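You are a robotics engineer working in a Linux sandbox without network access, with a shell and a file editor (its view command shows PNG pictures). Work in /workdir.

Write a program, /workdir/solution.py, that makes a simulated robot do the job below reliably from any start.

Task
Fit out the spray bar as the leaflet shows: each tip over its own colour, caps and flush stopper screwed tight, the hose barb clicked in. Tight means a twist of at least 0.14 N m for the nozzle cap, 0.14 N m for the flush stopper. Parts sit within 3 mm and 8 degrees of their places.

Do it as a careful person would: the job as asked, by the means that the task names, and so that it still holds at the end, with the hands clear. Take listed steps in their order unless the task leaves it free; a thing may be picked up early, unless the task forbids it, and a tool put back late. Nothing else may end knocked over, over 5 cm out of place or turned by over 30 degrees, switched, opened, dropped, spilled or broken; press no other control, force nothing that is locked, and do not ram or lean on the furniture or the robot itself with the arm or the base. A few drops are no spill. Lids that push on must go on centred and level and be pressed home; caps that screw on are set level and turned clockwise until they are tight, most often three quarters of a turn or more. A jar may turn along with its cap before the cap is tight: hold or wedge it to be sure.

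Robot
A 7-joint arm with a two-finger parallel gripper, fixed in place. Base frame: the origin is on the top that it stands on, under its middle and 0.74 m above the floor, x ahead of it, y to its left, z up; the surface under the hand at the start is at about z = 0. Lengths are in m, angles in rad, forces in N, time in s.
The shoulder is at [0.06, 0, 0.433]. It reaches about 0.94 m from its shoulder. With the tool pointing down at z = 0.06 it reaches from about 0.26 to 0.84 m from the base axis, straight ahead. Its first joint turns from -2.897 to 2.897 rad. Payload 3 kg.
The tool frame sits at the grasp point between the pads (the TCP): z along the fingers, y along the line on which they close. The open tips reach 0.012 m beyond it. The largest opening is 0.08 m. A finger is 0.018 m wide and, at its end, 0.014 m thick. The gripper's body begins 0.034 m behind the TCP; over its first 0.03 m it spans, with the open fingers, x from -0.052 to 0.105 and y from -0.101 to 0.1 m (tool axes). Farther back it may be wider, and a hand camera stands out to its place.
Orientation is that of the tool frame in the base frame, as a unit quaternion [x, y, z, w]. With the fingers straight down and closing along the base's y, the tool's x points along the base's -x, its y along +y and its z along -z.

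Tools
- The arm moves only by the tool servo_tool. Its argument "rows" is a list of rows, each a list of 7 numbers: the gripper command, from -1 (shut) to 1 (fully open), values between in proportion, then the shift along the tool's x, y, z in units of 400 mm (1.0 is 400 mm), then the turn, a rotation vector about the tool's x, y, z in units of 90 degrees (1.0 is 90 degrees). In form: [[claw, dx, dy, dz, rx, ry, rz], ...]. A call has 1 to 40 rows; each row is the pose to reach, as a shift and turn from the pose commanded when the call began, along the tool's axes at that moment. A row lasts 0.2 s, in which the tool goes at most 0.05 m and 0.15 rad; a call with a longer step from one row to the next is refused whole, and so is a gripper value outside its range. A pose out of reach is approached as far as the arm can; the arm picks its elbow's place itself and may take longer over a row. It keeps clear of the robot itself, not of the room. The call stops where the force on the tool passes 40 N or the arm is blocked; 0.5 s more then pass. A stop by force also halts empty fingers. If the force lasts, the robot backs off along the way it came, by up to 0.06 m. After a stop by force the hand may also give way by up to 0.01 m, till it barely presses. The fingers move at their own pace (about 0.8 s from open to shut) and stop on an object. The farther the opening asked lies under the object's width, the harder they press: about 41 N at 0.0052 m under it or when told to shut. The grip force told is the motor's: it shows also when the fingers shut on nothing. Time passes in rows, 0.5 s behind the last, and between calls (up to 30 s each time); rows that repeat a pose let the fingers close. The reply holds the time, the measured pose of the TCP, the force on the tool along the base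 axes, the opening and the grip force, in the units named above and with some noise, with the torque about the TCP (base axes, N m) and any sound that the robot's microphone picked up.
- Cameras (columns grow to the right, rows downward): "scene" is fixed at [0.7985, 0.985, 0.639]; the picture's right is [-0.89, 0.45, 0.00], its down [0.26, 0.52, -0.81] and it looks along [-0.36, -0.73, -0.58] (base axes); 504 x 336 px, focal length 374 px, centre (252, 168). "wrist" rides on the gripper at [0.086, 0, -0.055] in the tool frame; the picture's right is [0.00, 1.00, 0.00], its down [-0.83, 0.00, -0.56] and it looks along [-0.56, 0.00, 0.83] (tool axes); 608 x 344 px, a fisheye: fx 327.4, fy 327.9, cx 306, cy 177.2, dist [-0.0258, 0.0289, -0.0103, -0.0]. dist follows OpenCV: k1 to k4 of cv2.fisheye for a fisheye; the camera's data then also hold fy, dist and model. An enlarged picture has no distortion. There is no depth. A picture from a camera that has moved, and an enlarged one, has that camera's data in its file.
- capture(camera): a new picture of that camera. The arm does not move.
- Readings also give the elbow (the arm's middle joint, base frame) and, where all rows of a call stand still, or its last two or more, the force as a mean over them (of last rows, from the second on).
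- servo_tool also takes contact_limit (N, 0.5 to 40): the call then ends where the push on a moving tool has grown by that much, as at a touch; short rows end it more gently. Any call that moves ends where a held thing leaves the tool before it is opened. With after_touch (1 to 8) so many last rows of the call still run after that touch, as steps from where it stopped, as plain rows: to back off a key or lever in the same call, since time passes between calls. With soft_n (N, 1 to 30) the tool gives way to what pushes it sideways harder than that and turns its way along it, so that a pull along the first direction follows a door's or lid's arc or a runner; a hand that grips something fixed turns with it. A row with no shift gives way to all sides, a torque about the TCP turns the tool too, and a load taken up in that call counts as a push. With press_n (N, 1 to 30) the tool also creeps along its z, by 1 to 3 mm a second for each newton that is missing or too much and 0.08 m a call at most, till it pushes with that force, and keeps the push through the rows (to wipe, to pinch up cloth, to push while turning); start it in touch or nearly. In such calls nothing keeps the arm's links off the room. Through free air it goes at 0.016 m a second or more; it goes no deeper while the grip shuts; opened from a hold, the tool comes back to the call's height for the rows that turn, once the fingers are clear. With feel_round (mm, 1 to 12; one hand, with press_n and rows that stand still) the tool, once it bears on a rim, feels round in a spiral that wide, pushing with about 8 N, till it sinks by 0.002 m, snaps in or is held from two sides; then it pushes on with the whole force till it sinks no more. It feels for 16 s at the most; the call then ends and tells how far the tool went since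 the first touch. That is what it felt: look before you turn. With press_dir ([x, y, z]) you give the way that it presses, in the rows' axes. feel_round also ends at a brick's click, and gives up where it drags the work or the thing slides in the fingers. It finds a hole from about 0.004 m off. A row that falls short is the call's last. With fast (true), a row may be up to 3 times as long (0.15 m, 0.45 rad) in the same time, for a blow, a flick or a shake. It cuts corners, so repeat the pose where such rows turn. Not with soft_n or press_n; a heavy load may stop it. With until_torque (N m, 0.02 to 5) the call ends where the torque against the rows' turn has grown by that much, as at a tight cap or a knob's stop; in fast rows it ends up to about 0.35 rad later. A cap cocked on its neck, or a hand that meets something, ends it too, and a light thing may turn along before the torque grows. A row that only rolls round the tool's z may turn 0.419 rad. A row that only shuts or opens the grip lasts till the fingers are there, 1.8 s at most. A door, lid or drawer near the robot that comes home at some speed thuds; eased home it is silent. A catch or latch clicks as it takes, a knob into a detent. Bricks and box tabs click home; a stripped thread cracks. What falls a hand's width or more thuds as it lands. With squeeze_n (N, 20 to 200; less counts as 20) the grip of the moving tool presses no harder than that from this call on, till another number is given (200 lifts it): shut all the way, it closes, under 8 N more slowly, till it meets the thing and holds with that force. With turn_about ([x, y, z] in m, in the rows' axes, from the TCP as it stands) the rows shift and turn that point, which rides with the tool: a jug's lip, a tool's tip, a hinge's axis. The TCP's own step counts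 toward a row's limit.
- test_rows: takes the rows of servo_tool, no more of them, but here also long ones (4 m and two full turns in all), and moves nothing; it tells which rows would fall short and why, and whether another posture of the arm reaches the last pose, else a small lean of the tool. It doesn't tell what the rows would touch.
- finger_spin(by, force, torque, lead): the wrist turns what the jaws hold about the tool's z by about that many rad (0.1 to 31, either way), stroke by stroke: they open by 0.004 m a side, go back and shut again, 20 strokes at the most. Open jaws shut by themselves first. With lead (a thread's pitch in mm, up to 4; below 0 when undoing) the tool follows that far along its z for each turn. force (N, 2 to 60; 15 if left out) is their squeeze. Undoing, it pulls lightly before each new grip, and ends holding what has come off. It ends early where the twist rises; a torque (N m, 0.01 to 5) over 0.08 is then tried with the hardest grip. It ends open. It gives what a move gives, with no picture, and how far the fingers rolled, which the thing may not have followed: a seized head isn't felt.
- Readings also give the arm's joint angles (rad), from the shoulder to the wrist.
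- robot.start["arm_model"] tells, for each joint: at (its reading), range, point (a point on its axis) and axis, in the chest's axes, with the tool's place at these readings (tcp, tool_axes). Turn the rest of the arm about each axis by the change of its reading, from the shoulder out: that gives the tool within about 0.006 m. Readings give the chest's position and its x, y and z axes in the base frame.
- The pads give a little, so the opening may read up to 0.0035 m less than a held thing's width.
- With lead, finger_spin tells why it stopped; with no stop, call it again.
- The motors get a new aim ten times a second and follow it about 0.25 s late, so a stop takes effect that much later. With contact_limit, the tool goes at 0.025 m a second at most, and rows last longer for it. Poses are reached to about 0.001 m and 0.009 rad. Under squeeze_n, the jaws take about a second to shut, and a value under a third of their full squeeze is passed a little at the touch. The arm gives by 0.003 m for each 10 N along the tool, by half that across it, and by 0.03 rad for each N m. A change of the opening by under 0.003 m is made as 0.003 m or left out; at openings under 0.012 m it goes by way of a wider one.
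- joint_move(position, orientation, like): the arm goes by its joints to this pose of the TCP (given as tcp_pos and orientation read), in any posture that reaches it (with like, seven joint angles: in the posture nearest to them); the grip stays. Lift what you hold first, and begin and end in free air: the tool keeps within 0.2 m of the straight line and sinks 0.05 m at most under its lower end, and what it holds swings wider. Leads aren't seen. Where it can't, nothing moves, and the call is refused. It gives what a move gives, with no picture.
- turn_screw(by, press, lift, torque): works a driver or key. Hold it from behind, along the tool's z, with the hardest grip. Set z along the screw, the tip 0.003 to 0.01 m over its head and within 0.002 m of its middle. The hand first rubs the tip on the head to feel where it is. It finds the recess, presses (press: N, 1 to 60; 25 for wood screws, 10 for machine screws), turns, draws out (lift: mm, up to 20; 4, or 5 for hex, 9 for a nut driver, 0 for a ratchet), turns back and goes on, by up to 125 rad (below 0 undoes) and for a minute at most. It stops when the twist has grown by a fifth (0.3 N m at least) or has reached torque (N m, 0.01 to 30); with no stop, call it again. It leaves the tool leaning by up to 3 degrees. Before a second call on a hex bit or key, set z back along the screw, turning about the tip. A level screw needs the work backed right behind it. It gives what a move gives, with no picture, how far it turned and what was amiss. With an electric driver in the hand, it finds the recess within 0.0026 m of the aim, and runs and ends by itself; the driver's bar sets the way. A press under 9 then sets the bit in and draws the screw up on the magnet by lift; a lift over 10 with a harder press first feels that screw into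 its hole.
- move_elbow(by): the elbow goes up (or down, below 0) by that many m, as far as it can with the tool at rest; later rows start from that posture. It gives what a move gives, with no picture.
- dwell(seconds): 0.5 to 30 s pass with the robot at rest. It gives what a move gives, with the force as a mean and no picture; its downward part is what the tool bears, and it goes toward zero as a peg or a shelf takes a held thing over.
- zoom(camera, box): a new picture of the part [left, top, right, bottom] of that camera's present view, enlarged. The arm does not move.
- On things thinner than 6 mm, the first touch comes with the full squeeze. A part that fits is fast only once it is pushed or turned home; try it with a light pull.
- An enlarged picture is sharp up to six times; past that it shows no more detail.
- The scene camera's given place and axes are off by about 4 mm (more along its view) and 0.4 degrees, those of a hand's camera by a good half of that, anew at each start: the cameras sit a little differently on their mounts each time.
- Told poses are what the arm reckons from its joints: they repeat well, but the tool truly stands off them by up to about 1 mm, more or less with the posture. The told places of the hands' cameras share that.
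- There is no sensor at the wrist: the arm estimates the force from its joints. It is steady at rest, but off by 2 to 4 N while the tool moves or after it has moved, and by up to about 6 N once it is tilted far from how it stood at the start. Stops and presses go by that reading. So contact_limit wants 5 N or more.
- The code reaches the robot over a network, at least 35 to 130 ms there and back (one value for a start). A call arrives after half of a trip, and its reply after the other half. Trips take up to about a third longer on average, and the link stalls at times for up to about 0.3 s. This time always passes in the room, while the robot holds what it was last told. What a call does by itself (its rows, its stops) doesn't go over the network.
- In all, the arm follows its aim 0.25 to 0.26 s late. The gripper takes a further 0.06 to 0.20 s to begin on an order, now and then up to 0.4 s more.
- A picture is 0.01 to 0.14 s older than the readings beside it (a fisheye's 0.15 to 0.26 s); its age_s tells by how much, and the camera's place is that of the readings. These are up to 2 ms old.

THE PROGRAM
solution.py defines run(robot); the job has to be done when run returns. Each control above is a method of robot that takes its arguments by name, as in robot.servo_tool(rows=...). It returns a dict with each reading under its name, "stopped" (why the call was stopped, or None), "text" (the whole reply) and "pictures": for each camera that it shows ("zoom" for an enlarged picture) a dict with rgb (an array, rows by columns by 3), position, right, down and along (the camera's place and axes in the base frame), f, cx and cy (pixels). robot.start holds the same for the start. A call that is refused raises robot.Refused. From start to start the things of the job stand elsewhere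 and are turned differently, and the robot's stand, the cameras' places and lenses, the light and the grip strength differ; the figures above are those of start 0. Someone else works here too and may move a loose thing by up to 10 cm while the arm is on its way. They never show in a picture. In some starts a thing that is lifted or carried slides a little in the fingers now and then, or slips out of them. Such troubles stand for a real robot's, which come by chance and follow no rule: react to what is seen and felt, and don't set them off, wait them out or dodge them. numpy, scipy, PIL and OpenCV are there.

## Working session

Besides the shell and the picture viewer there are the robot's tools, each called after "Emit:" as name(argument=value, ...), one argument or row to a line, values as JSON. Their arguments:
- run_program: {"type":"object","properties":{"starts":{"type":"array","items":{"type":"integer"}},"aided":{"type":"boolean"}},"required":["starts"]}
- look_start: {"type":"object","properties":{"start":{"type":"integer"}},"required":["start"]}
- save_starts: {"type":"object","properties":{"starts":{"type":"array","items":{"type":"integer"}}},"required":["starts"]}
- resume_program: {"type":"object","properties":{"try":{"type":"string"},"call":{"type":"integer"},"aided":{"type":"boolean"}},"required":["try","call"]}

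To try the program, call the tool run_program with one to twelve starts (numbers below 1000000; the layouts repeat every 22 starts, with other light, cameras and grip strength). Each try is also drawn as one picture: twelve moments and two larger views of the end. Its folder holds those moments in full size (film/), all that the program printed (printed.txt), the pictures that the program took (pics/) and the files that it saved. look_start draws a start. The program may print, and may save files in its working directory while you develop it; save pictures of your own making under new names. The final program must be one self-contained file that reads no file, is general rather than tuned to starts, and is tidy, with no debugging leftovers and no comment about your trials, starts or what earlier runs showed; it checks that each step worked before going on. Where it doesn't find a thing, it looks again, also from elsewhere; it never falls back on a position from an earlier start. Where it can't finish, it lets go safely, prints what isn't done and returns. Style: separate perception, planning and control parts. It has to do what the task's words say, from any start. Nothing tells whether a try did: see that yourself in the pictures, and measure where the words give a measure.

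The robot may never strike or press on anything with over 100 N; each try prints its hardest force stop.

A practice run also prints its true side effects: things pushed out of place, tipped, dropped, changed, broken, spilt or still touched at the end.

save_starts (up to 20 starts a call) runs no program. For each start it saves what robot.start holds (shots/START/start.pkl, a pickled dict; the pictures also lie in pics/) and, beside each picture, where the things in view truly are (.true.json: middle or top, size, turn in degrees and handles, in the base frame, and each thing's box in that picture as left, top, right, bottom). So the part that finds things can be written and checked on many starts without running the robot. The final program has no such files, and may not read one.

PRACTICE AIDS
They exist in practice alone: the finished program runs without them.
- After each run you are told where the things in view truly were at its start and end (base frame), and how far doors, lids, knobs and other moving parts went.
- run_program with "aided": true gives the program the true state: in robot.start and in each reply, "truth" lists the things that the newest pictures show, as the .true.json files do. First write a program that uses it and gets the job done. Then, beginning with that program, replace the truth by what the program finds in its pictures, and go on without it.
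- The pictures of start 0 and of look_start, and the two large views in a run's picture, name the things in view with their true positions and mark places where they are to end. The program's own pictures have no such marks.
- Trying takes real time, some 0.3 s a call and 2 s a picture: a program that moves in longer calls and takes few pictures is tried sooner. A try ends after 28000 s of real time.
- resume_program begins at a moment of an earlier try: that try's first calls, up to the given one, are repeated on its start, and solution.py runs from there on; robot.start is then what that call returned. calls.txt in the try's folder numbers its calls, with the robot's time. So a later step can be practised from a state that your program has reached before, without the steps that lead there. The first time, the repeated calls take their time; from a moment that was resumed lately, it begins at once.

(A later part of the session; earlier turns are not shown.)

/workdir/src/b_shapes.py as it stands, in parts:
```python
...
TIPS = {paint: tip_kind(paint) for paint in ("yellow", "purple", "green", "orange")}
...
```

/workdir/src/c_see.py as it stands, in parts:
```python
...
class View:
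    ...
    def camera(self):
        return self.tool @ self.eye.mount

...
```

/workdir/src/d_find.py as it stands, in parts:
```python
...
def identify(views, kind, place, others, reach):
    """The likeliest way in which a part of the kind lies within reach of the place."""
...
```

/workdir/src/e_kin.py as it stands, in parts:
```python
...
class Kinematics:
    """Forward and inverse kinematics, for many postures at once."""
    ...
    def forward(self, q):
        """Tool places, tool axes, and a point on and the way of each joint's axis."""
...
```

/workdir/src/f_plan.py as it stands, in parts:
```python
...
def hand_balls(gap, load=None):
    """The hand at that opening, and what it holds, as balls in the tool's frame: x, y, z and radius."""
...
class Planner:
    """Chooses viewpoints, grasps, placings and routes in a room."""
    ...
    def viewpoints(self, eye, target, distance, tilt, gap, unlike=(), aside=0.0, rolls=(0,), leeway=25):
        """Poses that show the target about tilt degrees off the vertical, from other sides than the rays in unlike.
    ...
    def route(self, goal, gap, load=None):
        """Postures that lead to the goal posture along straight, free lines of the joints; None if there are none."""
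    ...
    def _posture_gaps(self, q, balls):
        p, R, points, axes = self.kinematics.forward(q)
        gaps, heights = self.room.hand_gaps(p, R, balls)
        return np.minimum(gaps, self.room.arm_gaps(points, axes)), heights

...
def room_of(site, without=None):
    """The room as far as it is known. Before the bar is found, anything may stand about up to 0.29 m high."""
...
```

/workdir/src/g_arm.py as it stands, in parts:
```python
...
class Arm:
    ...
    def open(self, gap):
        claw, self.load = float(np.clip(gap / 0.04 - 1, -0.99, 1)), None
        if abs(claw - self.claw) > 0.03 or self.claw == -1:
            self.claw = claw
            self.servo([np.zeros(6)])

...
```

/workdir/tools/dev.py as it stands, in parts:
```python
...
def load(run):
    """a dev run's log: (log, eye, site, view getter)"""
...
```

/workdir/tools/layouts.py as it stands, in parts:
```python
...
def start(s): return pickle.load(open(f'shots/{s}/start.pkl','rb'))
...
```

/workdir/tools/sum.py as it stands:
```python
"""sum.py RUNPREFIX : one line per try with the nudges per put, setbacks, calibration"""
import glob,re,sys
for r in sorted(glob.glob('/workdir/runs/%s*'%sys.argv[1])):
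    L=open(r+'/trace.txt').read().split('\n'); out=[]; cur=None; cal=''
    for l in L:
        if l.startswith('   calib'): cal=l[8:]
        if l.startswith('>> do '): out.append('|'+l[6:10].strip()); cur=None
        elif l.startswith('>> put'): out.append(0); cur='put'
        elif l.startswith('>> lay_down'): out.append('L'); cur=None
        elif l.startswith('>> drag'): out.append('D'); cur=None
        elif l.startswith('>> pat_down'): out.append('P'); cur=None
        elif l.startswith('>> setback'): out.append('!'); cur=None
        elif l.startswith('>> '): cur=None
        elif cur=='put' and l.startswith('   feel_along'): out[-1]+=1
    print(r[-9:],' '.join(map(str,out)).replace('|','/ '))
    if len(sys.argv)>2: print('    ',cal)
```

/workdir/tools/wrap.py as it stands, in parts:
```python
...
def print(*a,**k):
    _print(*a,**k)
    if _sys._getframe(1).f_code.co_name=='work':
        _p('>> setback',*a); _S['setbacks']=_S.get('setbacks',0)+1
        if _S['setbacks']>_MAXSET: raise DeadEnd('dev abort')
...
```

Emit:
run_program(
  starts=[121,122,123,124,125,126,127,128,129,130,131],
  aided=true,
)

```text
start 121: the program ran to its end; ended at 1003 s after 524 calls; force stops 0; side effects: none; picture: runs/027_start121/film.png
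truly, at the start (base frame, m): nozzle strainer middle [0.758, -0.177, 0.017], turned 71.0 degrees; green nozzle tip middle [0.278, -0.1, 0.008], turned 146.0 degrees; nozzle strainer middle [0.755, 0.019, 0.017], turned 35.0 degrees; purple nozzle tip middle [0.22, -0.161, 0.008], turned -95.0 degrees; nozzle strainer middle [0.609, -0.001, 0.017], turned 90.0 degrees; yellow nozzle tip middle [0.043, -0.193, 0.008], turned 152.0 degrees; nozzle cap middle [0.317, 0.057, 0.01], turned -175.0 degrees; nozzle cap middle [0.277, -0.219, 0.01], turned 4.0 degrees; nozzle cap middle [0.21, -0.256, 0.01], turned 27.0 degrees; hose barb middle [0.333, -0.168, 0.009], turned -27.0 degrees; flush stopper middle [0.447, 0.068, 0.008], turned -117.0 degrees; leaflet middle [0.443, -0.41, 0.133], turned 179.0 degrees; orange nozzle tip middle [0.137, -0.115, 0.019], turned 180.0 degrees
truly, at the end (base frame, m): purple nozzle tip middle [0.45, -0.065, 0.09], turned -52.0 degrees; yellow nozzle tip middle [0.36, -0.066, 0.09], turned -162.0 degrees; nozzle cap middle [0.36, -0.065, 0.078], turned 91.0 degrees; nozzle cap middle [0.45, -0.065, 0.078], turned 30.0 degrees; nozzle cap middle [0.54, -0.065, 0.078], turned 45.0 degrees; hose barb middle [0.618, -0.065, 0.071], turned -89.0 degrees; flush stopper middle [0.282, -0.065, 0.067], turned 0.0 degrees; orange nozzle tip middle [0.137, -0.115, 0.019], turned 180.0 degrees; leaflet middle [0.443, -0.41, 0.133], turned 179.0 degrees
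The spray bar is fitted out.
real 1311 s views 123

start 122: the program ran to its end; ended at 1173 s after 570 calls; force stops 0; side effects: none; picture: runs/027_start122/film.png
truly, at the start (base frame, m): nozzle strainer middle [0.474, -0.673, 0.022], turned -43.0 degrees; green nozzle tip middle [0.088, -0.23, 0.008], turned 28.0 degrees; nozzle strainer middle [0.303, -0.576, 0.017], turned -64.0 degrees; purple nozzle tip middle [-0.122, -0.252, 0.008], turned 100.0 degrees; nozzle strainer middle [0.546, -0.46, 0.017], turned -143.0 degrees; yellow nozzle tip middle [0.098, -0.277, 0.008], turned 47.0 degrees; nozzle cap middle [0.251, -0.224, 0.01], turned 170.0 degrees; nozzle cap middle [0.142, -0.39, 0.01], turned -38.0 degrees; nozzle cap middle [-0.009, -0.332, 0.01], turned 118.0 degrees; hose barb middle [0.256, -0.468, 0.009], turned -79.0 degrees; flush stopper middle [0.259, -0.384, 0.008], turned 53.0 degrees; leaflet middle [0.149, -0.748, 0.133], turned 133.0 degrees; orange nozzle tip middle [0.016, -0.249, 0.019], turned 135.0 degrees
truly, at the end (base frame, m): purple nozzle tip middle [0.272, -0.435, 0.09], turned -125.0 degrees; yellow nozzle tip middle [0.208, -0.371, 0.09], turned 76.0 degrees; nozzle cap middle [0.336, -0.498, 0.078], turned 135.0 degrees; nozzle cap middle [0.272, -0.435, 0.078], turned 0.0 degrees; nozzle cap middle [0.209, -0.371, 0.078], turned 136.0 degrees; hose barb middle [0.391, -0.554, 0.071], turned -151.0 degrees; flush stopper middle [0.154, -0.316, 0.067], turned 90.0 degrees; orange nozzle tip middle [0.016, -0.249, 0.019], turned 135.0 degrees; leaflet middle [0.149, -0.748, 0.133], turned 133.0 degrees
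flush stopper, FLUSH: the fingers missed it
The spray bar is fitted out.
real 1510 s views 131

start 123: the program ran to its end; ended at 1096 s after 547 calls; force stops 1, the hardest at 52 N; side effects: none; picture: runs/027_start123/film.png
truly, at the start (base frame, m): nozzle strainer middle [0.862, -0.213, 0.017], turned 60.0 degrees; rubber seal middle [0.77, -0.195, 0.017], turned -180.0 degrees; green nozzle tip middle [0.216, -0.178, 0.008], turned 91.0 degrees; nozzle strainer middle [0.489, -0.153, 0.017], turned -69.0 degrees; rubber seal middle [0.72, -0.195, 0.017], turned -180.0 degrees; purple nozzle tip middle [0.298, -0.134, 0.008], turned -54.0 degrees; nozzle strainer middle [0.442, -0.337, 0.022], turned -104.0 degrees; rubber seal middle [0.67, -0.195, 0.017], turned -180.0 degrees; yellow nozzle tip middle [0.336, -0.251, 0.008], turned 176.0 degrees; nozzle cap middle [0.208, -0.296, 0.01], turned -61.0 degrees; nozzle cap middle [0.29, -0.353, 0.01], turned -42.0 degrees; nozzle cap middle [0.16, -0.39, 0.01], turned -60.0 degrees; hose barb middle [0.289, -0.264, 0.009], turned -91.0 degrees; flush stopper middle [0.425, -0.176, 0.008], turned -107.0 degrees
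truly, at the end (base frame, m): nozzle strainer middle [0.31, -0.216, 0.071], turned 149.0 degrees; green nozzle tip middle [0.49, -0.215, 0.09], turned -45.0 degrees; purple nozzle tip middle [0.4, -0.215, 0.09], turned -70.0 degrees; rubber seal middle [0.309, -0.216, 0.081], turned -162.0 degrees; yellow nozzle tip middle [0.375, -0.113, 0.007], turned 111.0 degrees; nozzle cap middle [0.4, -0.215, 0.078], turned -45.0 degrees; nozzle cap middle [0.49, -0.215, 0.078], turned -29.0 degrees; nozzle cap middle [0.31, -0.215, 0.078], turned -60.0 degrees; hose barb middle [0.568, -0.215, 0.071], turned 120.0 degrees; flush stopper middle [0.232, -0.215, 0.067], turned 150.0 degrees; orange nozzle tip middle [0.087, -0.265, 0.019], turned 180.0 degrees; leaflet middle [0.5, -0.546, 0.133], turned -179.0 degrees
purple tip, middle nozzle: stopped on the way: the force on the tool passed its limit at 52 N (the readings are from after the stop); the commanded pose is now the measured one
hose barb, IN: no free way leads there
The spray bar is fitted out.
real 1398 s views 128

start 124: the program ran to its end; ended at 936 s after 471 calls; force stops 0; side effects: none; picture: runs/027_start124/film.png
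truly, at the start (base frame, m): nozzle strainer middle [0.75, 0.306, 0.017], turned -142.0 degrees; rubber seal middle [0.647, 0.583, 0.017], turned -135.0 degrees; green nozzle tip middle [0.445, 0.175, 0.008], turned 7.0 degrees; nozzle strainer middle [0.677, 0.364, 0.017], turned 133.0 degrees; rubber seal middle [0.612, 0.548, 0.017], turned -135.0 degrees; purple nozzle tip middle [0.189, -0.074, 0.008], turned 89.0 degrees; nozzle strainer middle [0.594, 0.265, 0.017], turned 134.0 degrees; rubber seal middle [0.576, 0.513, 0.017], turned -135.0 degrees; yellow nozzle tip middle [0.392, 0.044, 0.008], turned 37.0 degrees; nozzle cap middle [0.216, 0.288, 0.01], turned 131.0 degrees; nozzle cap middle [0.306, 0.019, 0.01], turned 112.0 degrees; nozzle cap middle [0.234, 0.209, 0.01], turned 30.0 degrees; hose barb middle [0.291, 0.314, 0.009], turned 85.0 degrees; flush stopper middle [0.386, 0.478, 0.008], turned -127.0 degrees; leaflet middle [0.588, 0.057, 0.133], turned -133.0 degrees
truly, at the end (base frame, m): green nozzle tip middle [0.464, 0.371, 0.089], turned 35.0 degrees; purple nozzle tip middle [0.399, 0.308, 0.09], turned 99.0 degrees; yellow nozzle tip middle [0.336, 0.244, 0.09], turned 96.0 degrees; nozzle cap middle [0.4, 0.308, 0.078], turned 109.0 degrees; nozzle cap middle [0.336, 0.244, 0.078], turned 167.0 degrees; nozzle cap middle [0.463, 0.371, 0.078], turned 61.0 degrees; hose barb middle [0.518, 0.426, 0.071], turned -26.0 degrees; flush stopper middle [0.281, 0.189, 0.067], turned 180.0 degrees; orange nozzle tip middle [0.214, 0.051, 0.019], turned -135.0 degrees; leaflet middle [0.588, 0.057, 0.133], turned -133.0 degrees
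The spray bar is fitted out.
real 1206 s views 113

start 125: the program ran to its end; ended at 920 s after 462 calls; force stops 0; side effects: none; picture: runs/027_start125/film.png
truly, at the start (base frame, m): nozzle strainer middle [0.644, 0.207, 0.017], turned 57.0 degrees; rubber seal middle [0.647, 0.371, 0.017], turned -135.0 degrees; green nozzle tip middle [0.373, -0.084, 0.008], turned -111.0 degrees; nozzle strainer middle [0.573, 0.219, 0.017], turned -59.0 degrees; rubber seal middle [0.612, 0.336, 0.017], turned -135.0 degrees; purple nozzle tip middle [0.294, -0.248, 0.008], turned 134.0 degrees; nozzle strainer middle [0.746, 0.407, 0.017], turned 5.0 degrees; rubber seal middle [0.576, 0.3, 0.017], turned -135.0 degrees; nozzle cap middle [0.24, 0.157, 0.01], turned -11.0 degrees; nozzle cap middle [0.173, -0.277, 0.01], turned -80.0 degrees; nozzle cap middle [0.315, -0.105, 0.01], turned 104.0 degrees; hose barb middle [0.427, 0.373, 0.009], turned -82.0 degrees; flush stopper middle [0.363, 0.168, 0.008], turned 168.0 degrees
truly, at the end (base frame, m): green nozzle tip middle [0.463, 0.159, 0.09], turned -98.0 degrees; purple nozzle tip middle [0.4, 0.095, 0.09], turned -134.0 degrees; yellow nozzle tip middle [0.336, 0.031, 0.09], turned -62.0 degrees; nozzle cap middle [0.336, 0.032, 0.078], turned 45.0 degrees; nozzle cap middle [0.4, 0.095, 0.078], turned 15.0 degrees; nozzle cap middle [0.463, 0.159, 0.078], turned 167.0 degrees; hose barb middle [0.518, 0.214, 0.071], turned 135.0 degrees; flush stopper middle [0.281, -0.023, 0.072], turned 180.0 degrees; leaflet middle [0.576, -0.083, 0.133], turned -136.0 degrees
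flush stopper, FLUSH: no free way leads there
flush stopper, FLUSH: no free way leads there
flush stopper, FLUSH: no free way leads there
flush stopper, FLUSH: no free way leads there
flush stopper, FLUSH: no free way leads there
flush stopper, FLUSH: no free way leads there
Giving up: dev abort
Not done: flush stopper (FLUSH)
real 1198 s views 119

start 126: the program ran to its end; ended at 1003 s after 502 calls; force stops 0; side effects: none; picture: runs/027_start126/film.png
truly, at the start (base frame, m): nozzle strainer middle [0.647, 0.539, 0.017], turned -5.0 degrees; rubber seal middle [0.718, 0.442, 0.017], turned -135.0 degrees; green nozzle tip middle [0.277, 0.038, 0.008], turned -162.0 degrees; nozzle strainer middle [0.741, 0.352, 0.022], turned -117.0 degrees; rubber seal middle [0.682, 0.406, 0.017], turned -135.0 degrees; purple nozzle tip middle [0.39, -0.156, 0.008], turned 100.0 degrees; nozzle strainer middle [0.614, 0.329, 0.017], turned -154.0 degrees; rubber seal middle [0.647, 0.371, 0.017], turned -135.0 degrees; yellow nozzle tip middle [0.433, 0.056, 0.008], turned -7.0 degrees; nozzle cap middle [0.464, -0.059, 0.01], turned -88.0 degrees; nozzle cap middle [0.303, 0.2, 0.01], turned -59.0 degrees; nozzle cap middle [0.311, -0.163, 0.01], turned 141.0 degrees; hose barb middle [0.244, 0.082, 0.009], turned -62.0 degrees; flush stopper middle [0.353, -0.005, 0.008], turned -13.0 degrees
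truly, at the end (base frame, m): green nozzle tip middle [0.534, 0.23, 0.09], turned -148.0 degrees; purple nozzle tip middle [0.47, 0.166, 0.09], turned 117.0 degrees; yellow nozzle tip middle [0.407, 0.103, 0.09], turned 22.0 degrees; nozzle cap middle [0.47, 0.166, 0.078], turned -57.0 degrees; nozzle cap middle [0.407, 0.102, 0.078], turned -75.0 degrees; nozzle cap middle [0.534, 0.23, 0.078], turned 165.0 degrees; hose barb middle [0.589, 0.285, 0.071], turned -173.0 degrees; flush stopper middle [0.351, 0.047, 0.067], turned 170.0 degrees; orange nozzle tip middle [0.284, -0.091, 0.019], turned -135.0 degrees; leaflet middle [0.611, -0.153, 0.133], turned -144.0 degrees
The spray bar is fitted out.
real 1289 s views 116

start 127: the program ran to its end; ended at 1097 s after 524 calls; force stops 1, the hardest at 40 N; side effects: none; picture: runs/027_start127/film.png
truly, at the start (base frame, m): nozzle strainer middle [0.855, 0.194, 0.017], turned 138.0 degrees; rubber seal middle [0.718, 0.442, 0.017], turned -135.0 degrees; green nozzle tip middle [0.456, 0.054, 0.008], turned 150.0 degrees; nozzle strainer middle [0.646, 0.229, 0.017], turned -58.0 degrees; rubber seal middle [0.682, 0.406, 0.017], turned -135.0 degrees; purple nozzle tip middle [0.247, -0.178, 0.008], turned -139.0 degrees; nozzle strainer middle [0.529, 0.491, 0.017], turned 117.0 degrees; rubber seal middle [0.647, 0.371, 0.017], turned -135.0 degrees; yellow nozzle tip middle [0.291, 0.09, 0.008], turned 166.0 degrees; nozzle cap middle [0.413, 0.149, 0.01], turned 44.0 degrees; nozzle cap middle [0.394, 0.019, 0.01], turned -45.0 degrees; nozzle cap middle [0.323, 0.138, 0.01], turned 84.0 degrees; hose barb middle [0.477, 0.412, 0.009], turned -73.0 degrees; flush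 stopper middle [0.391, -0.088, 0.008], turned 21.0 degrees
truly, at the end (base frame, m): green nozzle tip middle [0.534, 0.23, 0.09], turned 151.0 degrees; purple nozzle tip middle [0.47, 0.166, 0.09], turned 161.0 degrees; yellow nozzle tip middle [0.407, 0.103, 0.09], turned 152.0 degrees; nozzle cap middle [0.47, 0.166, 0.078], turned 17.0 degrees; nozzle cap middle [0.407, 0.102, 0.078], turned -14.0 degrees; nozzle cap middle [0.534, 0.23, 0.078], turned 105.0 degrees; hose barb middle [0.589, 0.285, 0.071], turned 70.0 degrees; flush stopper middle [0.351, 0.047, 0.067], turned 165.0 degrees; orange nozzle tip middle [0.284, -0.091, 0.019], turned -135.0 degrees; leaflet middle [0.72, -0.067, 0.133], turned -133.0 degrees
hose barb, IN: it isn't where it was
The spray bar is fitted out.
real 1437 s views 120

start 128: the program ran to its end; ended at 1056 s after 544 calls; force stops 0; side effects: none; picture: runs/027_start128/film.png
truly, at the start (base frame, m): nozzle strainer middle [0.622, -0.103, 0.017], turned -124.0 degrees; green nozzle tip middle [0.286, -0.093, 0.008], turned 74.0 degrees; nozzle strainer middle [0.627, -0.02, 0.017], turned -58.0 degrees; purple nozzle tip middle [0.284, -0.215, 0.008], turned 20.0 degrees; nozzle strainer middle [0.815, -0.047, 0.017], turned -159.0 degrees; yellow nozzle tip middle [0.121, -0.275, 0.013], turned -125.0 degrees; nozzle cap middle [0.3, -0.384, 0.01], turned 5.0 degrees; nozzle cap middle [0.231, -0.404, 0.01], turned 77.0 degrees; nozzle cap middle [0.398, -0.379, 0.01], turned 67.0 degrees; hose barb middle [0.273, -0.163, 0.009], turned 39.0 degrees; flush stopper middle [0.431, -0.262, 0.008], turned -81.0 degrees; orange nozzle tip middle [0.187, -0.265, 0.019], turned 180.0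 degrees; leaflet middle [0.495, -0.548, 0.133], turned 174.0 degrees; measuring jug middle [-0.02, -0.62, 0.073], turned 163.0 degrees
truly, at the end (base frame, m): purple nozzle tip middle [0.501, -0.215, 0.09], turned 5.0 degrees; yellow nozzle tip middle [0.41, -0.216, 0.09], turned -109.0 degrees; nozzle cap middle [0.41, -0.215, 0.078], turned 15.0 degrees; nozzle cap middle [0.59, -0.215, 0.078], turned 104.0 degrees; nozzle cap middle [0.5, -0.215, 0.078], turned 91.0 degrees; hose barb middle [0.668, -0.215, 0.071], turned -30.0 degrees; flush stopper middle [0.332, -0.215, 0.067], turned 0.0 degrees; orange nozzle tip middle [0.187, -0.265, 0.019], turned 180.0 degrees; leaflet middle [0.495, -0.548, 0.133], turned 174.0 degrees
strainer, third nozzle: stopped on the way: the held thing left the tool; the commanded pose is now the measured one
The spray bar is fitted out.
real 1331 s views 123

start 129: the program ran to its end; ended at 924 s after 468 calls; force stops 0; side effects: none; picture: runs/027_start129/film.png
truly, at the start (base frame, m): nozzle strainer middle [0.718, 0.271, 0.017], turned -101.0 degrees; rubber seal middle [0.647, 0.442, 0.017], turned -135.0 degrees; green nozzle tip middle [0.217, -0.166, 0.008], turned 75.0 degrees; nozzle strainer middle [0.409, 0.217, 0.017], turned -16.0 degrees; rubber seal middle [0.612, 0.406, 0.017], turned -135.0 degrees; purple nozzle tip middle [0.137, -0.232, 0.008], turned 40.0 degrees; nozzle strainer middle [0.748, 0.479, 0.017], turned -137.0 degrees; rubber seal middle [0.576, 0.371, 0.017], turned -135.0 degrees; yellow nozzle tip middle [0.402, -0.015, 0.008], turned 127.0 degrees; nozzle cap middle [0.253, 0.147, 0.01], turned 106.0 degrees; nozzle cap middle [0.299,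 0.194, 0.01], turned -145.0 degrees; nozzle cap middle [0.361, 0.062, 0.01], turned -70.0 degrees; hose barb middle [0.339, -0.062, 0.009], turned -82.0 degrees; flush stopper middle [0.425, 0.125, 0.008], turned -97.0 degrees; leaflet middle [0.675, -0.035, 0.133], turned -129.0 degrees; orange nozzle tip middle [0.214, -0.091, 0.019], turned -135.0 degrees
truly, at the end (base frame, m): green nozzle tip middle [0.463, 0.23, 0.09], turned -89.0 degrees; purple nozzle tip middle [0.399, 0.166, 0.089], turned 145.0 degrees; nozzle cap middle [0.463, 0.23, 0.078], turned 105.0 degrees; nozzle cap middle [0.336, 0.102, 0.078], turned -120.0 degrees; nozzle cap middle [0.4, 0.166, 0.078], turned -13.0 degrees; hose barb middle [0.518, 0.285, 0.071], turned -31.0 degrees; flush stopper middle [0.281, 0.047, 0.072], turned -165.0 degrees; leaflet middle [0.675, -0.035, 0.133], turned -129.0 degrees
flush stopper, FLUSH: no free way leads there
flush stopper, FLUSH: no free way leads there
flush stopper, FLUSH: no free way leads there
flush stopper, FLUSH: no free way leads there
flush stopper, FLUSH: no free way leads there
flush stopper, FLUSH: no free way leads there
Giving up: dev abort
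Not done: flush stopper (FLUSH)
real 1241 s views 118

start 130: the program ran to its end; ended at 1135 s after 561 calls; force stops 0; side effects: none; picture: runs/027_start130/film.png
truly, at the start (base frame, m): nozzle strainer middle [0.731, 0.272, 0.017], turned 162.0 degrees; green nozzle tip middle [0.551, 0.018, 0.008], turned -169.0 degrees; nozzle strainer middle [0.538, 0.435, 0.017], turned 92.0 degrees; purple nozzle tip middle [0.358, -0.168, 0.008], turned -153.0 degrees; nozzle strainer middle [0.683, 0.223, 0.017], turned 169.0 degrees; yellow nozzle tip middle [0.304, 0.055, 0.008], turned -78.0 degrees; nozzle cap middle [0.475, 0.111, 0.01], turned 11.0 degrees; nozzle cap middle [0.363, 0.227, 0.01], turned -114.0 degrees; nozzle cap middle [0.195, -0.029, 0.01], turned -13.0 degrees; hose barb middle [0.42, -0.065, 0.009], turned 142.0 degrees; flush stopper middle [0.536, 0.362, 0.008], turned 16.0 degrees
truly, at the end (base frame, m): purple nozzle tip middle [0.505, 0.202, 0.09], turned -121.0 degrees; yellow nozzle tip middle [0.442, 0.138, 0.09], turned -169.0 degrees; nozzle cap middle [0.442, 0.138, 0.078], turned 30.0 degrees; nozzle cap middle [0.506, 0.201, 0.078], turned -119.0 degrees; nozzle cap middle [0.569, 0.265, 0.078], turned 104.0 degrees; hose barb middle [0.624, 0.32, 0.071], turned 120.0 degrees; flush stopper middle [0.387, 0.083, 0.067], turned 30.0 degrees; orange nozzle tip middle [0.32, -0.055, 0.019], turned -135.0 degrees; leaflet middle [0.721, 0.002, 0.133], turned -135.0 degrees
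yellow tip, first nozzle: the fingers missed it
The spray bar is fitted out.
real 1485 s views 130

start 131: the program ran to its end; ended at 1081 s after 537 calls; force stops 0; side effects: none; picture: runs/027_start131/film.png
truly, at the start (base frame, m): nozzle strainer middle [0.849, 0.238, 0.017], turned -27.0 degrees; rubber seal middle [0.753, 0.477, 0.017], turned -135.0 degrees; green nozzle tip middle [0.291, 0.151, 0.008], turned 87.0 degrees; nozzle strainer middle [0.489, 0.303, 0.017], turned -19.0 degrees; rubber seal middle [0.718, 0.442, 0.017], turned -135.0 degrees; purple nozzle tip middle [0.318, 0.054, 0.008], turned -22.0 degrees; nozzle strainer middle [0.698, 0.218, 0.017], turned -88.0 degrees; rubber seal middle [0.682, 0.406, 0.017], turned -135.0 degrees; yellow nozzle tip middle [0.397, 0.023, 0.008], turned 125.0 degrees; nozzle cap middle [0.509, 0.047, 0.01], turned 101.0 degrees; nozzle cap middle [0.46, 0.213, 0.01], turned 124.0 degrees; nozzle cap middle [0.367, 0.269, 0.01], turned 61.0 degrees; hose barb middle [0.515, 0.34, 0.009], turned 115.0 degrees; flush stopper middle [0.659, 0.13, 0.008], turned 83.0 degrees
truly, at the end (base frame, m): green nozzle tip middle [0.569, 0.265, 0.09], turned 58.0 degrees; purple nozzle tip middle [0.506, 0.201, 0.09], turned -30.0 degrees; yellow nozzle tip middle [0.442, 0.138, 0.09], turned 157.0 degrees; nozzle cap middle [0.506, 0.201, 0.078], turned 135.0 degrees; nozzle cap middle [0.569, 0.265, 0.078], turned 106.0 degrees; nozzle cap middle [0.442, 0.138, 0.078], turned 45.0 degrees; hose barb middle [0.624, 0.32, 0.071], turned -31.0 degrees; flush stopper middle [0.387, 0.083, 0.067], turned 30.0 degrees; orange nozzle tip middle [0.32, -0.055, 0.019], turned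 -135.0 degrees; leaflet middle [0.745, -0.015, 0.133], turned -139.0 degrees
hose barb, IN: no free way leads there
The spray bar is fitted out.
real 1417 s views 126
```

```bash
cd /workdir && export PYTHONPATH=$PYTHONPATH:. && python tools/sum.py 027; grep -n -B16 -A2 -m1 "passed its limit at 52" runs/027_start123/trace.txt | grep -v "take_in" | cut -c1-170; for r in 125 129; do grep -B8 -m1 "! go Setback" runs/027_start$r/trace.txt | cut -c1-200 | tail -5; done
```

```text
_start121 / stra 1 / stra 1 / stra 1 / seal 5 / seal 1 / seal 1 / yell 1 / purp 1 / gree 1 / cap 1 / cap 1 / cap 1 / hose 1 / flus 1
_start122 / stra 1 / stra 1 / stra 1 / seal 1 / seal 1 / seal 1 / yell 1 / purp 1 / gree 1 / cap 1 / cap 1 / cap 1 / hose L 3 / flus D D ! / flus L 1
_start123 / stra 1 / stra 1 / stra 1 / seal 1 / seal 1 / seal 1 / yell 1 / purp ! / purp 1 / gree L 1 / cap 1 / cap 1 / cap 1 / hose L 0 ! / hose L 1 / flus L 1
_start124 / stra 1 / stra 1 / stra 1 / seal 1 / seal 1 / seal 1 / yell 4 / purp 1 / gree 1 / cap 1 / cap 1 / cap 1 / hose 1 / flus 1
_start125 / stra 1 / stra 1 / stra 1 / seal 1 / seal 1 / seal 1 / yell 1 / purp 1 / gree 1 / cap 1 / cap 1 / cap 1 / hose 1 / flus L 1 ! / flus ! / flus ! / flus ! / flus ! / flus !
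_start126 / stra 1 / stra 1 / stra 1 / seal 1 P / seal 1 / seal 1 P / yell 1 / purp 1 / gree 1 / cap 1 / cap 1 / cap 1 / hose L 1 / flus 1
_start127 / stra 1 / stra 1 / stra 1 / seal 2 / seal 3 / seal 1 / yell 1 / purp 1 / gree 1 / cap 1 / cap D 1 / cap 1 / hose ! / hose 1 / flus 1
_start128 / stra 1 / stra 1 / stra 0 ! / stra 1 / seal 1 / seal 1 / seal 1 / yell 1 / purp 1 / gree 1 / cap 1 / cap 1 / cap 1 / hose L 1 / flus L 1
_start129 / stra 1 / stra 1 / stra 1 / seal 1 / seal 1 / seal 1 / yell 1 / purp 1 / gree 1 / cap 1 / cap 1 / cap 1 / hose 1 / flus L 1 ! / flus ! / flus ! / flus ! / flus ! / flus !
_start130 / stra 1 / stra 1 / stra 1 / seal 1 / seal 7 P / seal 1 / yell ! / yell 1 / purp 1 / gree 1 / cap 1 / cap 1 / cap 1 / hose 3 / flus L 1
_start131 / stra 1 / stra 1 / stra 1 / seal 1 / seal 1 / seal 1 / yell 1 / purp 1 / gree 1 / cap 1 / cap 1 / cap L 1 / hose 0 ! / hose L 4 / flus L 1
341-     #176 joint 0  t335 [ 309.2 -212.6  146.6] F [0.6, -1.7, 0.7] Mz 0.01 gap 11.6 q7 0.122 qerr0.02  (1.4s)
342-   go generator -> <way [ 309.3 -213.5  101.5] c0.5 pitch-24 yaw-60 n2 gap20> (3.7s)
343-     #178 view 61 TRUE yellow nozzle tip [0.31, -0.214, 0.135] tilt0 yaw-154.0 z[0.127, 0.142]
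344-   in hand <yellow tip [ 310.4 -214.3  134.4] fl126.8 tilt0 yaw30 m1.00> moved [ 0. -0. -0.] [0.1 0.  0.1] (0.0s)
345-     #179 servo 18 {'contact_limit': 9} t340 [ 309.3 -213.6  101.3] F [-1.2, -0.3, 2.3] Mz 0.12 gap 11.6 q7 0.086   (4.9s)
346-   feel_along [[ 309.3 -213.5  146.5] [ 309.3 -213.5  101. ]] 0.0086 9 -> 0.0000 (4.9s)
347-     #180 servo 1  t342 [ 309.3 -213.6  101.2] F [-0.6, 1.0, 1.3] Mz 0.16 gap 19.4 q7 0.084   (1.9s)
348-     #181 servo 5  t343 [ 308.5 -212.9  146.5] F [-1.1, -1.1, -0.6] Mz -0.2 gap 19.4 q7 0.115   (1.1s)
349->> check_seat <yellow tip [ 310.3 -215.1   89.2] fl81.6 tilt0 yaw30 m1.00>
350-     #182 view 62 TRUE nozzle strainer [0.31, -0.215, 0.071] tilt0 yaw156.0 z[0.054, 0.087] TRUE rubber seal [0.31, -0.216, 0.081] tilt0 yaw-151.0 z[0.079, 0.082] TRU
351-   fit [<view 62>] <yellow tip [ 310.  -214.9   89.3] fl81.7 tilt0 yaw29 m1.00> moved [-0.2  0.2  0.1]
352-   sits_right <view 62> <yellow tip [ 310.3 -215.1   89.2] fl81.6 tilt0 yaw30 m1.00> Site -> <yellow tip [ 310.3 -215.1   89.2] fl81.6 tilt0 yaw29 m1.00> (0.0s)
353->> do purple tip middle nozzle
354-     #183 joint 0  t347 [ 296.3 -136.9   93.9] F [0.7, -1.2, 0.8] Mz -0.11 gap 19.4 q7 -0.091 qerr0.00  (2.1s)
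355-   go [30] -> <way [ 296.8 -137.    94.4] c0.2 pitch-9 yaw-100 n1 gap19> (2.1s)
356-     #184 view 63
357:     #185 joint 0  t351 [ 309.8 -196.   107. ] F [-0.3, -1.1, 0.4] Mz -0.01 gap 20.1 q7 0.162 qerr0.98 ['stopped: the force on the tool passed its limit at 52 N (the 
358-  ! go Setback stopped on the way: the force on the tool passed its limit at 52 N (the readings are from after the stop); the commanded pose is now the measured one
359-  ! examine Setback stopped on the way: the force on the tool passed its limit at 52 N (the readings are from after the stop); the commanded pose is now the measured 
     #456 view 113
   fit [<view 113>] <flush stopper [281.  -23.4  71.9] fl57.7 tilt2 yaw180 m1.00> moved [-0.1 -0.3 -1.1]
   sits_right <view 113> <flush stopper [281.1 -23.1  73. ] fl59.0 tilt0 yaw180 m1.00> Site -> <flush stopper [281.1 -23.1  73. ] fl59.0 tilt0 yaw180 m1.00> (0.2s)
>> screw_down <flush stopper [281.1 -23.1  73. ] fl59.0 tilt0 yaw180 m1.00> FLUSH
  ! go Setback no free way leads there
     #462 view 112
   fit [<view 112>] <flush stopper [280.6  47.4  71.8] fl57.8 tilt0 yaw-165 m1.00> moved [-0.1 -0.  -0.9]
   sits_right <view 112> <flush stopper [280.7  47.4  72.8] fl58.8 tilt0 yaw-165 m1.00> Site -> <flush stopper [280.7  47.4  72.8] fl58.8 tilt0 yaw-165 m1.00> (0.1s)
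>> screw_down <flush stopper [280.7  47.4  72.8] fl58.8 tilt0 yaw-165 m1.00> FLUSH
  ! go Setback no free way leads there
```

```bash
cd /workdir && export PYTHONPATH=$PYTHONPATH:. && ls runs/027_start123 && grep -n "^ *18[3-6]\b" runs/027_start123/calls.txt | cut -c1-400; cat > /tmp/a.py <<'E'
exec(open('tools/dev.py').read())
G,eye,site,V=load('027_start123'); v=V(63); kin=Kinematics(G['start']); q=G['views'][63]['q']
print(q,[ (t.kind.name,t.middle) for t in site.fitted][-1])
P=Planner(kin,room_of(site),q,[])
t=identify([v],TIPS['purple'],np.array([0.298,-0.134,0]),site.fixtures,0.02); print(t.middle)
W=P.viewpoints(eye,t.middle,0.17,25,v.gap,[t.middle-v.camera.p])
for w in W[:2]:
    r=P.route(w.posture,w.gap); print(w.poses[0].p,w.posture,r)
r=P.route(W[0].posture,W[0].gap)
Q=np.linspace(q,r[0],12); print(np.column_stack([kin.forward(Q)[0],Q[:,6],P._posture_gaps(Q,hand_balls(v.gap))[0]]))
E
python /tmp/a.py
```

```text
calls.txt
film
film.png
log.pkl
pics
printed.txt
solution.py
trace.txt
183:183 346.8 s joint_move
184:184 347.2 s zoom
185:185 351.3 s joint_move
186:186 353.0 s servo_tool
[-0.367  0.372  0.038  2.787  1.503  0.143 -0.091] ('yellow tip', array([ 0.3103, -0.2151,  0.0892]))
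[ 0.2981 -0.1344  0.0069]
[ 0.3001 -0.1321  0.0934] [-0.6477  0.3742 -0.0483  2.7851 -1.4854  0.1411  0.0957] [array([-0.6477,  0.3742, -0.0483,  2.7851, -1.4854,  0.1411,  0.0957])]
[ 0.3008 -0.1329  0.0934] [-0.631   0.3671 -0.0614  2.8144 -1.2163  0.124   0.1804] [array([-0.631 ,  0.3671, -0.0614,  2.8144, -1.2163,  0.124 ,  0.1804])]
[[ 0.2958 -0.137   0.0939 -0.091   0.03  ]
 [ 0.3063 -0.1481  0.0938 -0.074   0.03  ]
 [ 0.3165 -0.1559  0.0937 -0.0571  0.0274]
 [ 0.3257 -0.1603  0.0936 -0.0401  0.0212]
 [ 0.3332 -0.1616  0.0936 -0.0231  0.0177]
 [ 0.3383 -0.1602  0.0935 -0.0061  0.0208]
 [ 0.3404 -0.1567  0.0935  0.0108  0.0245]
 [ 0.3393 -0.1517  0.0934  0.0278  0.0265]
 [ 0.3347 -0.146   0.0934  0.0448  0.0283]
 [ 0.3264 -0.1403  0.0933  0.0617  0.0289]
 [ 0.3148 -0.1354  0.0933  0.0787  0.03  ]
 [ 0.3001 -0.1321  0.0934  0.0957  0.03  ]]
```

```bash
cd /workdir && cat > solution.py <<'E'
def run(robot):
    print(robot.start["text"])
E
```

```text
(no output)
```

Emit:
resume_program(
  try="027_start123",
  call=185,
)

```text
start 123: the program ran to its end; ended at 351 s after 0 calls; force stops 1, the hardest at 52 N; side effects: none; picture: runs/028_start123/film.png
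truly, at the start (base frame, m): nozzle strainer middle [0.862, -0.213, 0.017], turned 60.0 degrees; rubber seal middle [0.77, -0.195, 0.017], turned -180.0 degrees; green nozzle tip middle [0.216, -0.178, 0.008], turned 91.0 degrees; nozzle strainer middle [0.489, -0.153, 0.017], turned -69.0 degrees; rubber seal middle [0.72, -0.195, 0.017], turned -180.0 degrees; purple nozzle tip middle [0.298, -0.134, 0.008], turned -54.0 degrees; nozzle strainer middle [0.442, -0.337, 0.022], turned -104.0 degrees; rubber seal middle [0.67, -0.195, 0.017], turned -180.0 degrees; yellow nozzle tip middle [0.336, -0.251, 0.008], turned 176.0 degrees; nozzle cap middle [0.208, -0.296, 0.01], turned -61.0 degrees; nozzle cap middle [0.29, -0.353, 0.01], turned -42.0 degrees; nozzle cap middle [0.16, -0.39, 0.01], turned -60.0 degrees; hose barb middle [0.289, -0.264, 0.009], turned -91.0 degrees; flush stopper middle [0.425, -0.176, 0.008], turned -107.0 degrees
truly, at the end (base frame, m): nozzle strainer middle [0.31, -0.216, 0.071], turned 149.0 degrees; green nozzle tip middle [0.216, -0.178, 0.008], turned 91.0 degrees; rubber seal middle [0.4, -0.215, 0.081], turned 104.0 degrees; purple nozzle tip middle [0.298, -0.134, 0.008], turned -54.0 degrees; nozzle strainer middle [0.4, -0.215, 0.071], turned -117.0 degrees; rubber seal middle [0.309, -0.216, 0.081], turned -162.0 degrees; yellow nozzle tip middle [0.374, -0.115, 0.008], turned 122.0 degrees; nozzle cap middle [0.208, -0.296, 0.01], turned -61.0 degrees; nozzle cap middle [0.29, -0.353, 0.01], turned -42.0 degrees; nozzle cap middle [0.16, -0.39, 0.01], turned -60.0 degrees; hose barb middle [0.289, -0.264, 0.009], turned -91.0 degrees; flush stopper middle [0.425, -0.176, 0.008], turned -107.0 degrees; orange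 nozzle tip middle [0.087, -0.265, 0.019], turned 180.0 degrees; leaflet middle [0.5, -0.546, 0.133], turned -179.0 degrees
clock: 351.3
tcp_pos: [0.3101, -0.196, 0.1069]
orientation: [0.184, 0.979, -0.018, -0.082]
wrist_force: [-0.3, -1.1, 0.4]
moment: [0.26, -0.07, -0.01]
finger_gap: 0.0201
finger_force: 0.1
joint angles: [-0.606, 0.318, -0.11, 2.806, -0.504, 0.166, 0.162]
elbow: [0.2001, -0.1082, 0.7079]
chest position: [-0.0001, -0.0, 0.433]
chest axes: [[1.0, 0.0, 0.0], [0.0, 1.0, 0.0], [0.0, 0.0, 1.0]]
stops so far: 1, the hardest at 52 N
stopped: the force on the tool passed its limit at 52 N (the readings are from after the stop); the commanded pose is now the measured one
```

```bash
cd /workdir && export PYTHONPATH=$PYTHONPATH:. && cat > /tmp/a.py <<'E'
exec(open('tools/dev.py').read())
import matplotlib; matplotlib.use('Agg'); import matplotlib.pyplot as plt
D=[]
for r in sorted(glob.glob('runs/02[57]_*')):
    G=pickle.load(open(r+'/log.pkl','rb')); C={int(l.split()[0]):(float(l.split()[1]),l.split()[3]) for l in open(r+'/calls.txt') if l[0].isdigit()}
    kin=Kinematics(G['start'])
    for a,b in zip(G['views'],G['views'][1:]):
        calls=[C[k] for k in range(a['call']+1,b['call']) if k in C]
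        if [c[1] for c in calls]==['joint_move']:
            D.append((np.abs(a['q']-b['q']).max(),np.linalg.norm(a['q']-b['q']),calls[0][0]-C[a['call']][0],int(r[-3:]),a['call'],np.hypot(*a['tool'][0][:2]),a['tool'][0][2]))
D=np.array(D); print(len(D)); pickle.dump(D,open('/tmp/D.pkl','wb'))
plt.figure(figsize=(10,6)); plt.scatter(D[:,0],D[:,2],c=D[:,5],s=8); plt.colorbar(); plt.grid(); plt.ylim(0,16); plt.savefig('/tmp/m.png')
E
python /tmp/a.py; head -3 runs/027_start123/calls.txt
```

```text
1 1.4 s servo_tool
2 3.0 s servo_tool
3 7.9 s joint_moveTraceback (most recent call last):
  File "/tmp/a.py", line 2, in <module>
    import matplotlib; matplotlib.use('Agg'); import matplotlib.pyplot as plt
    ^^^^^^^^^^^^^^^^^
ModuleNotFoundError: No module named 'matplotlib'
```

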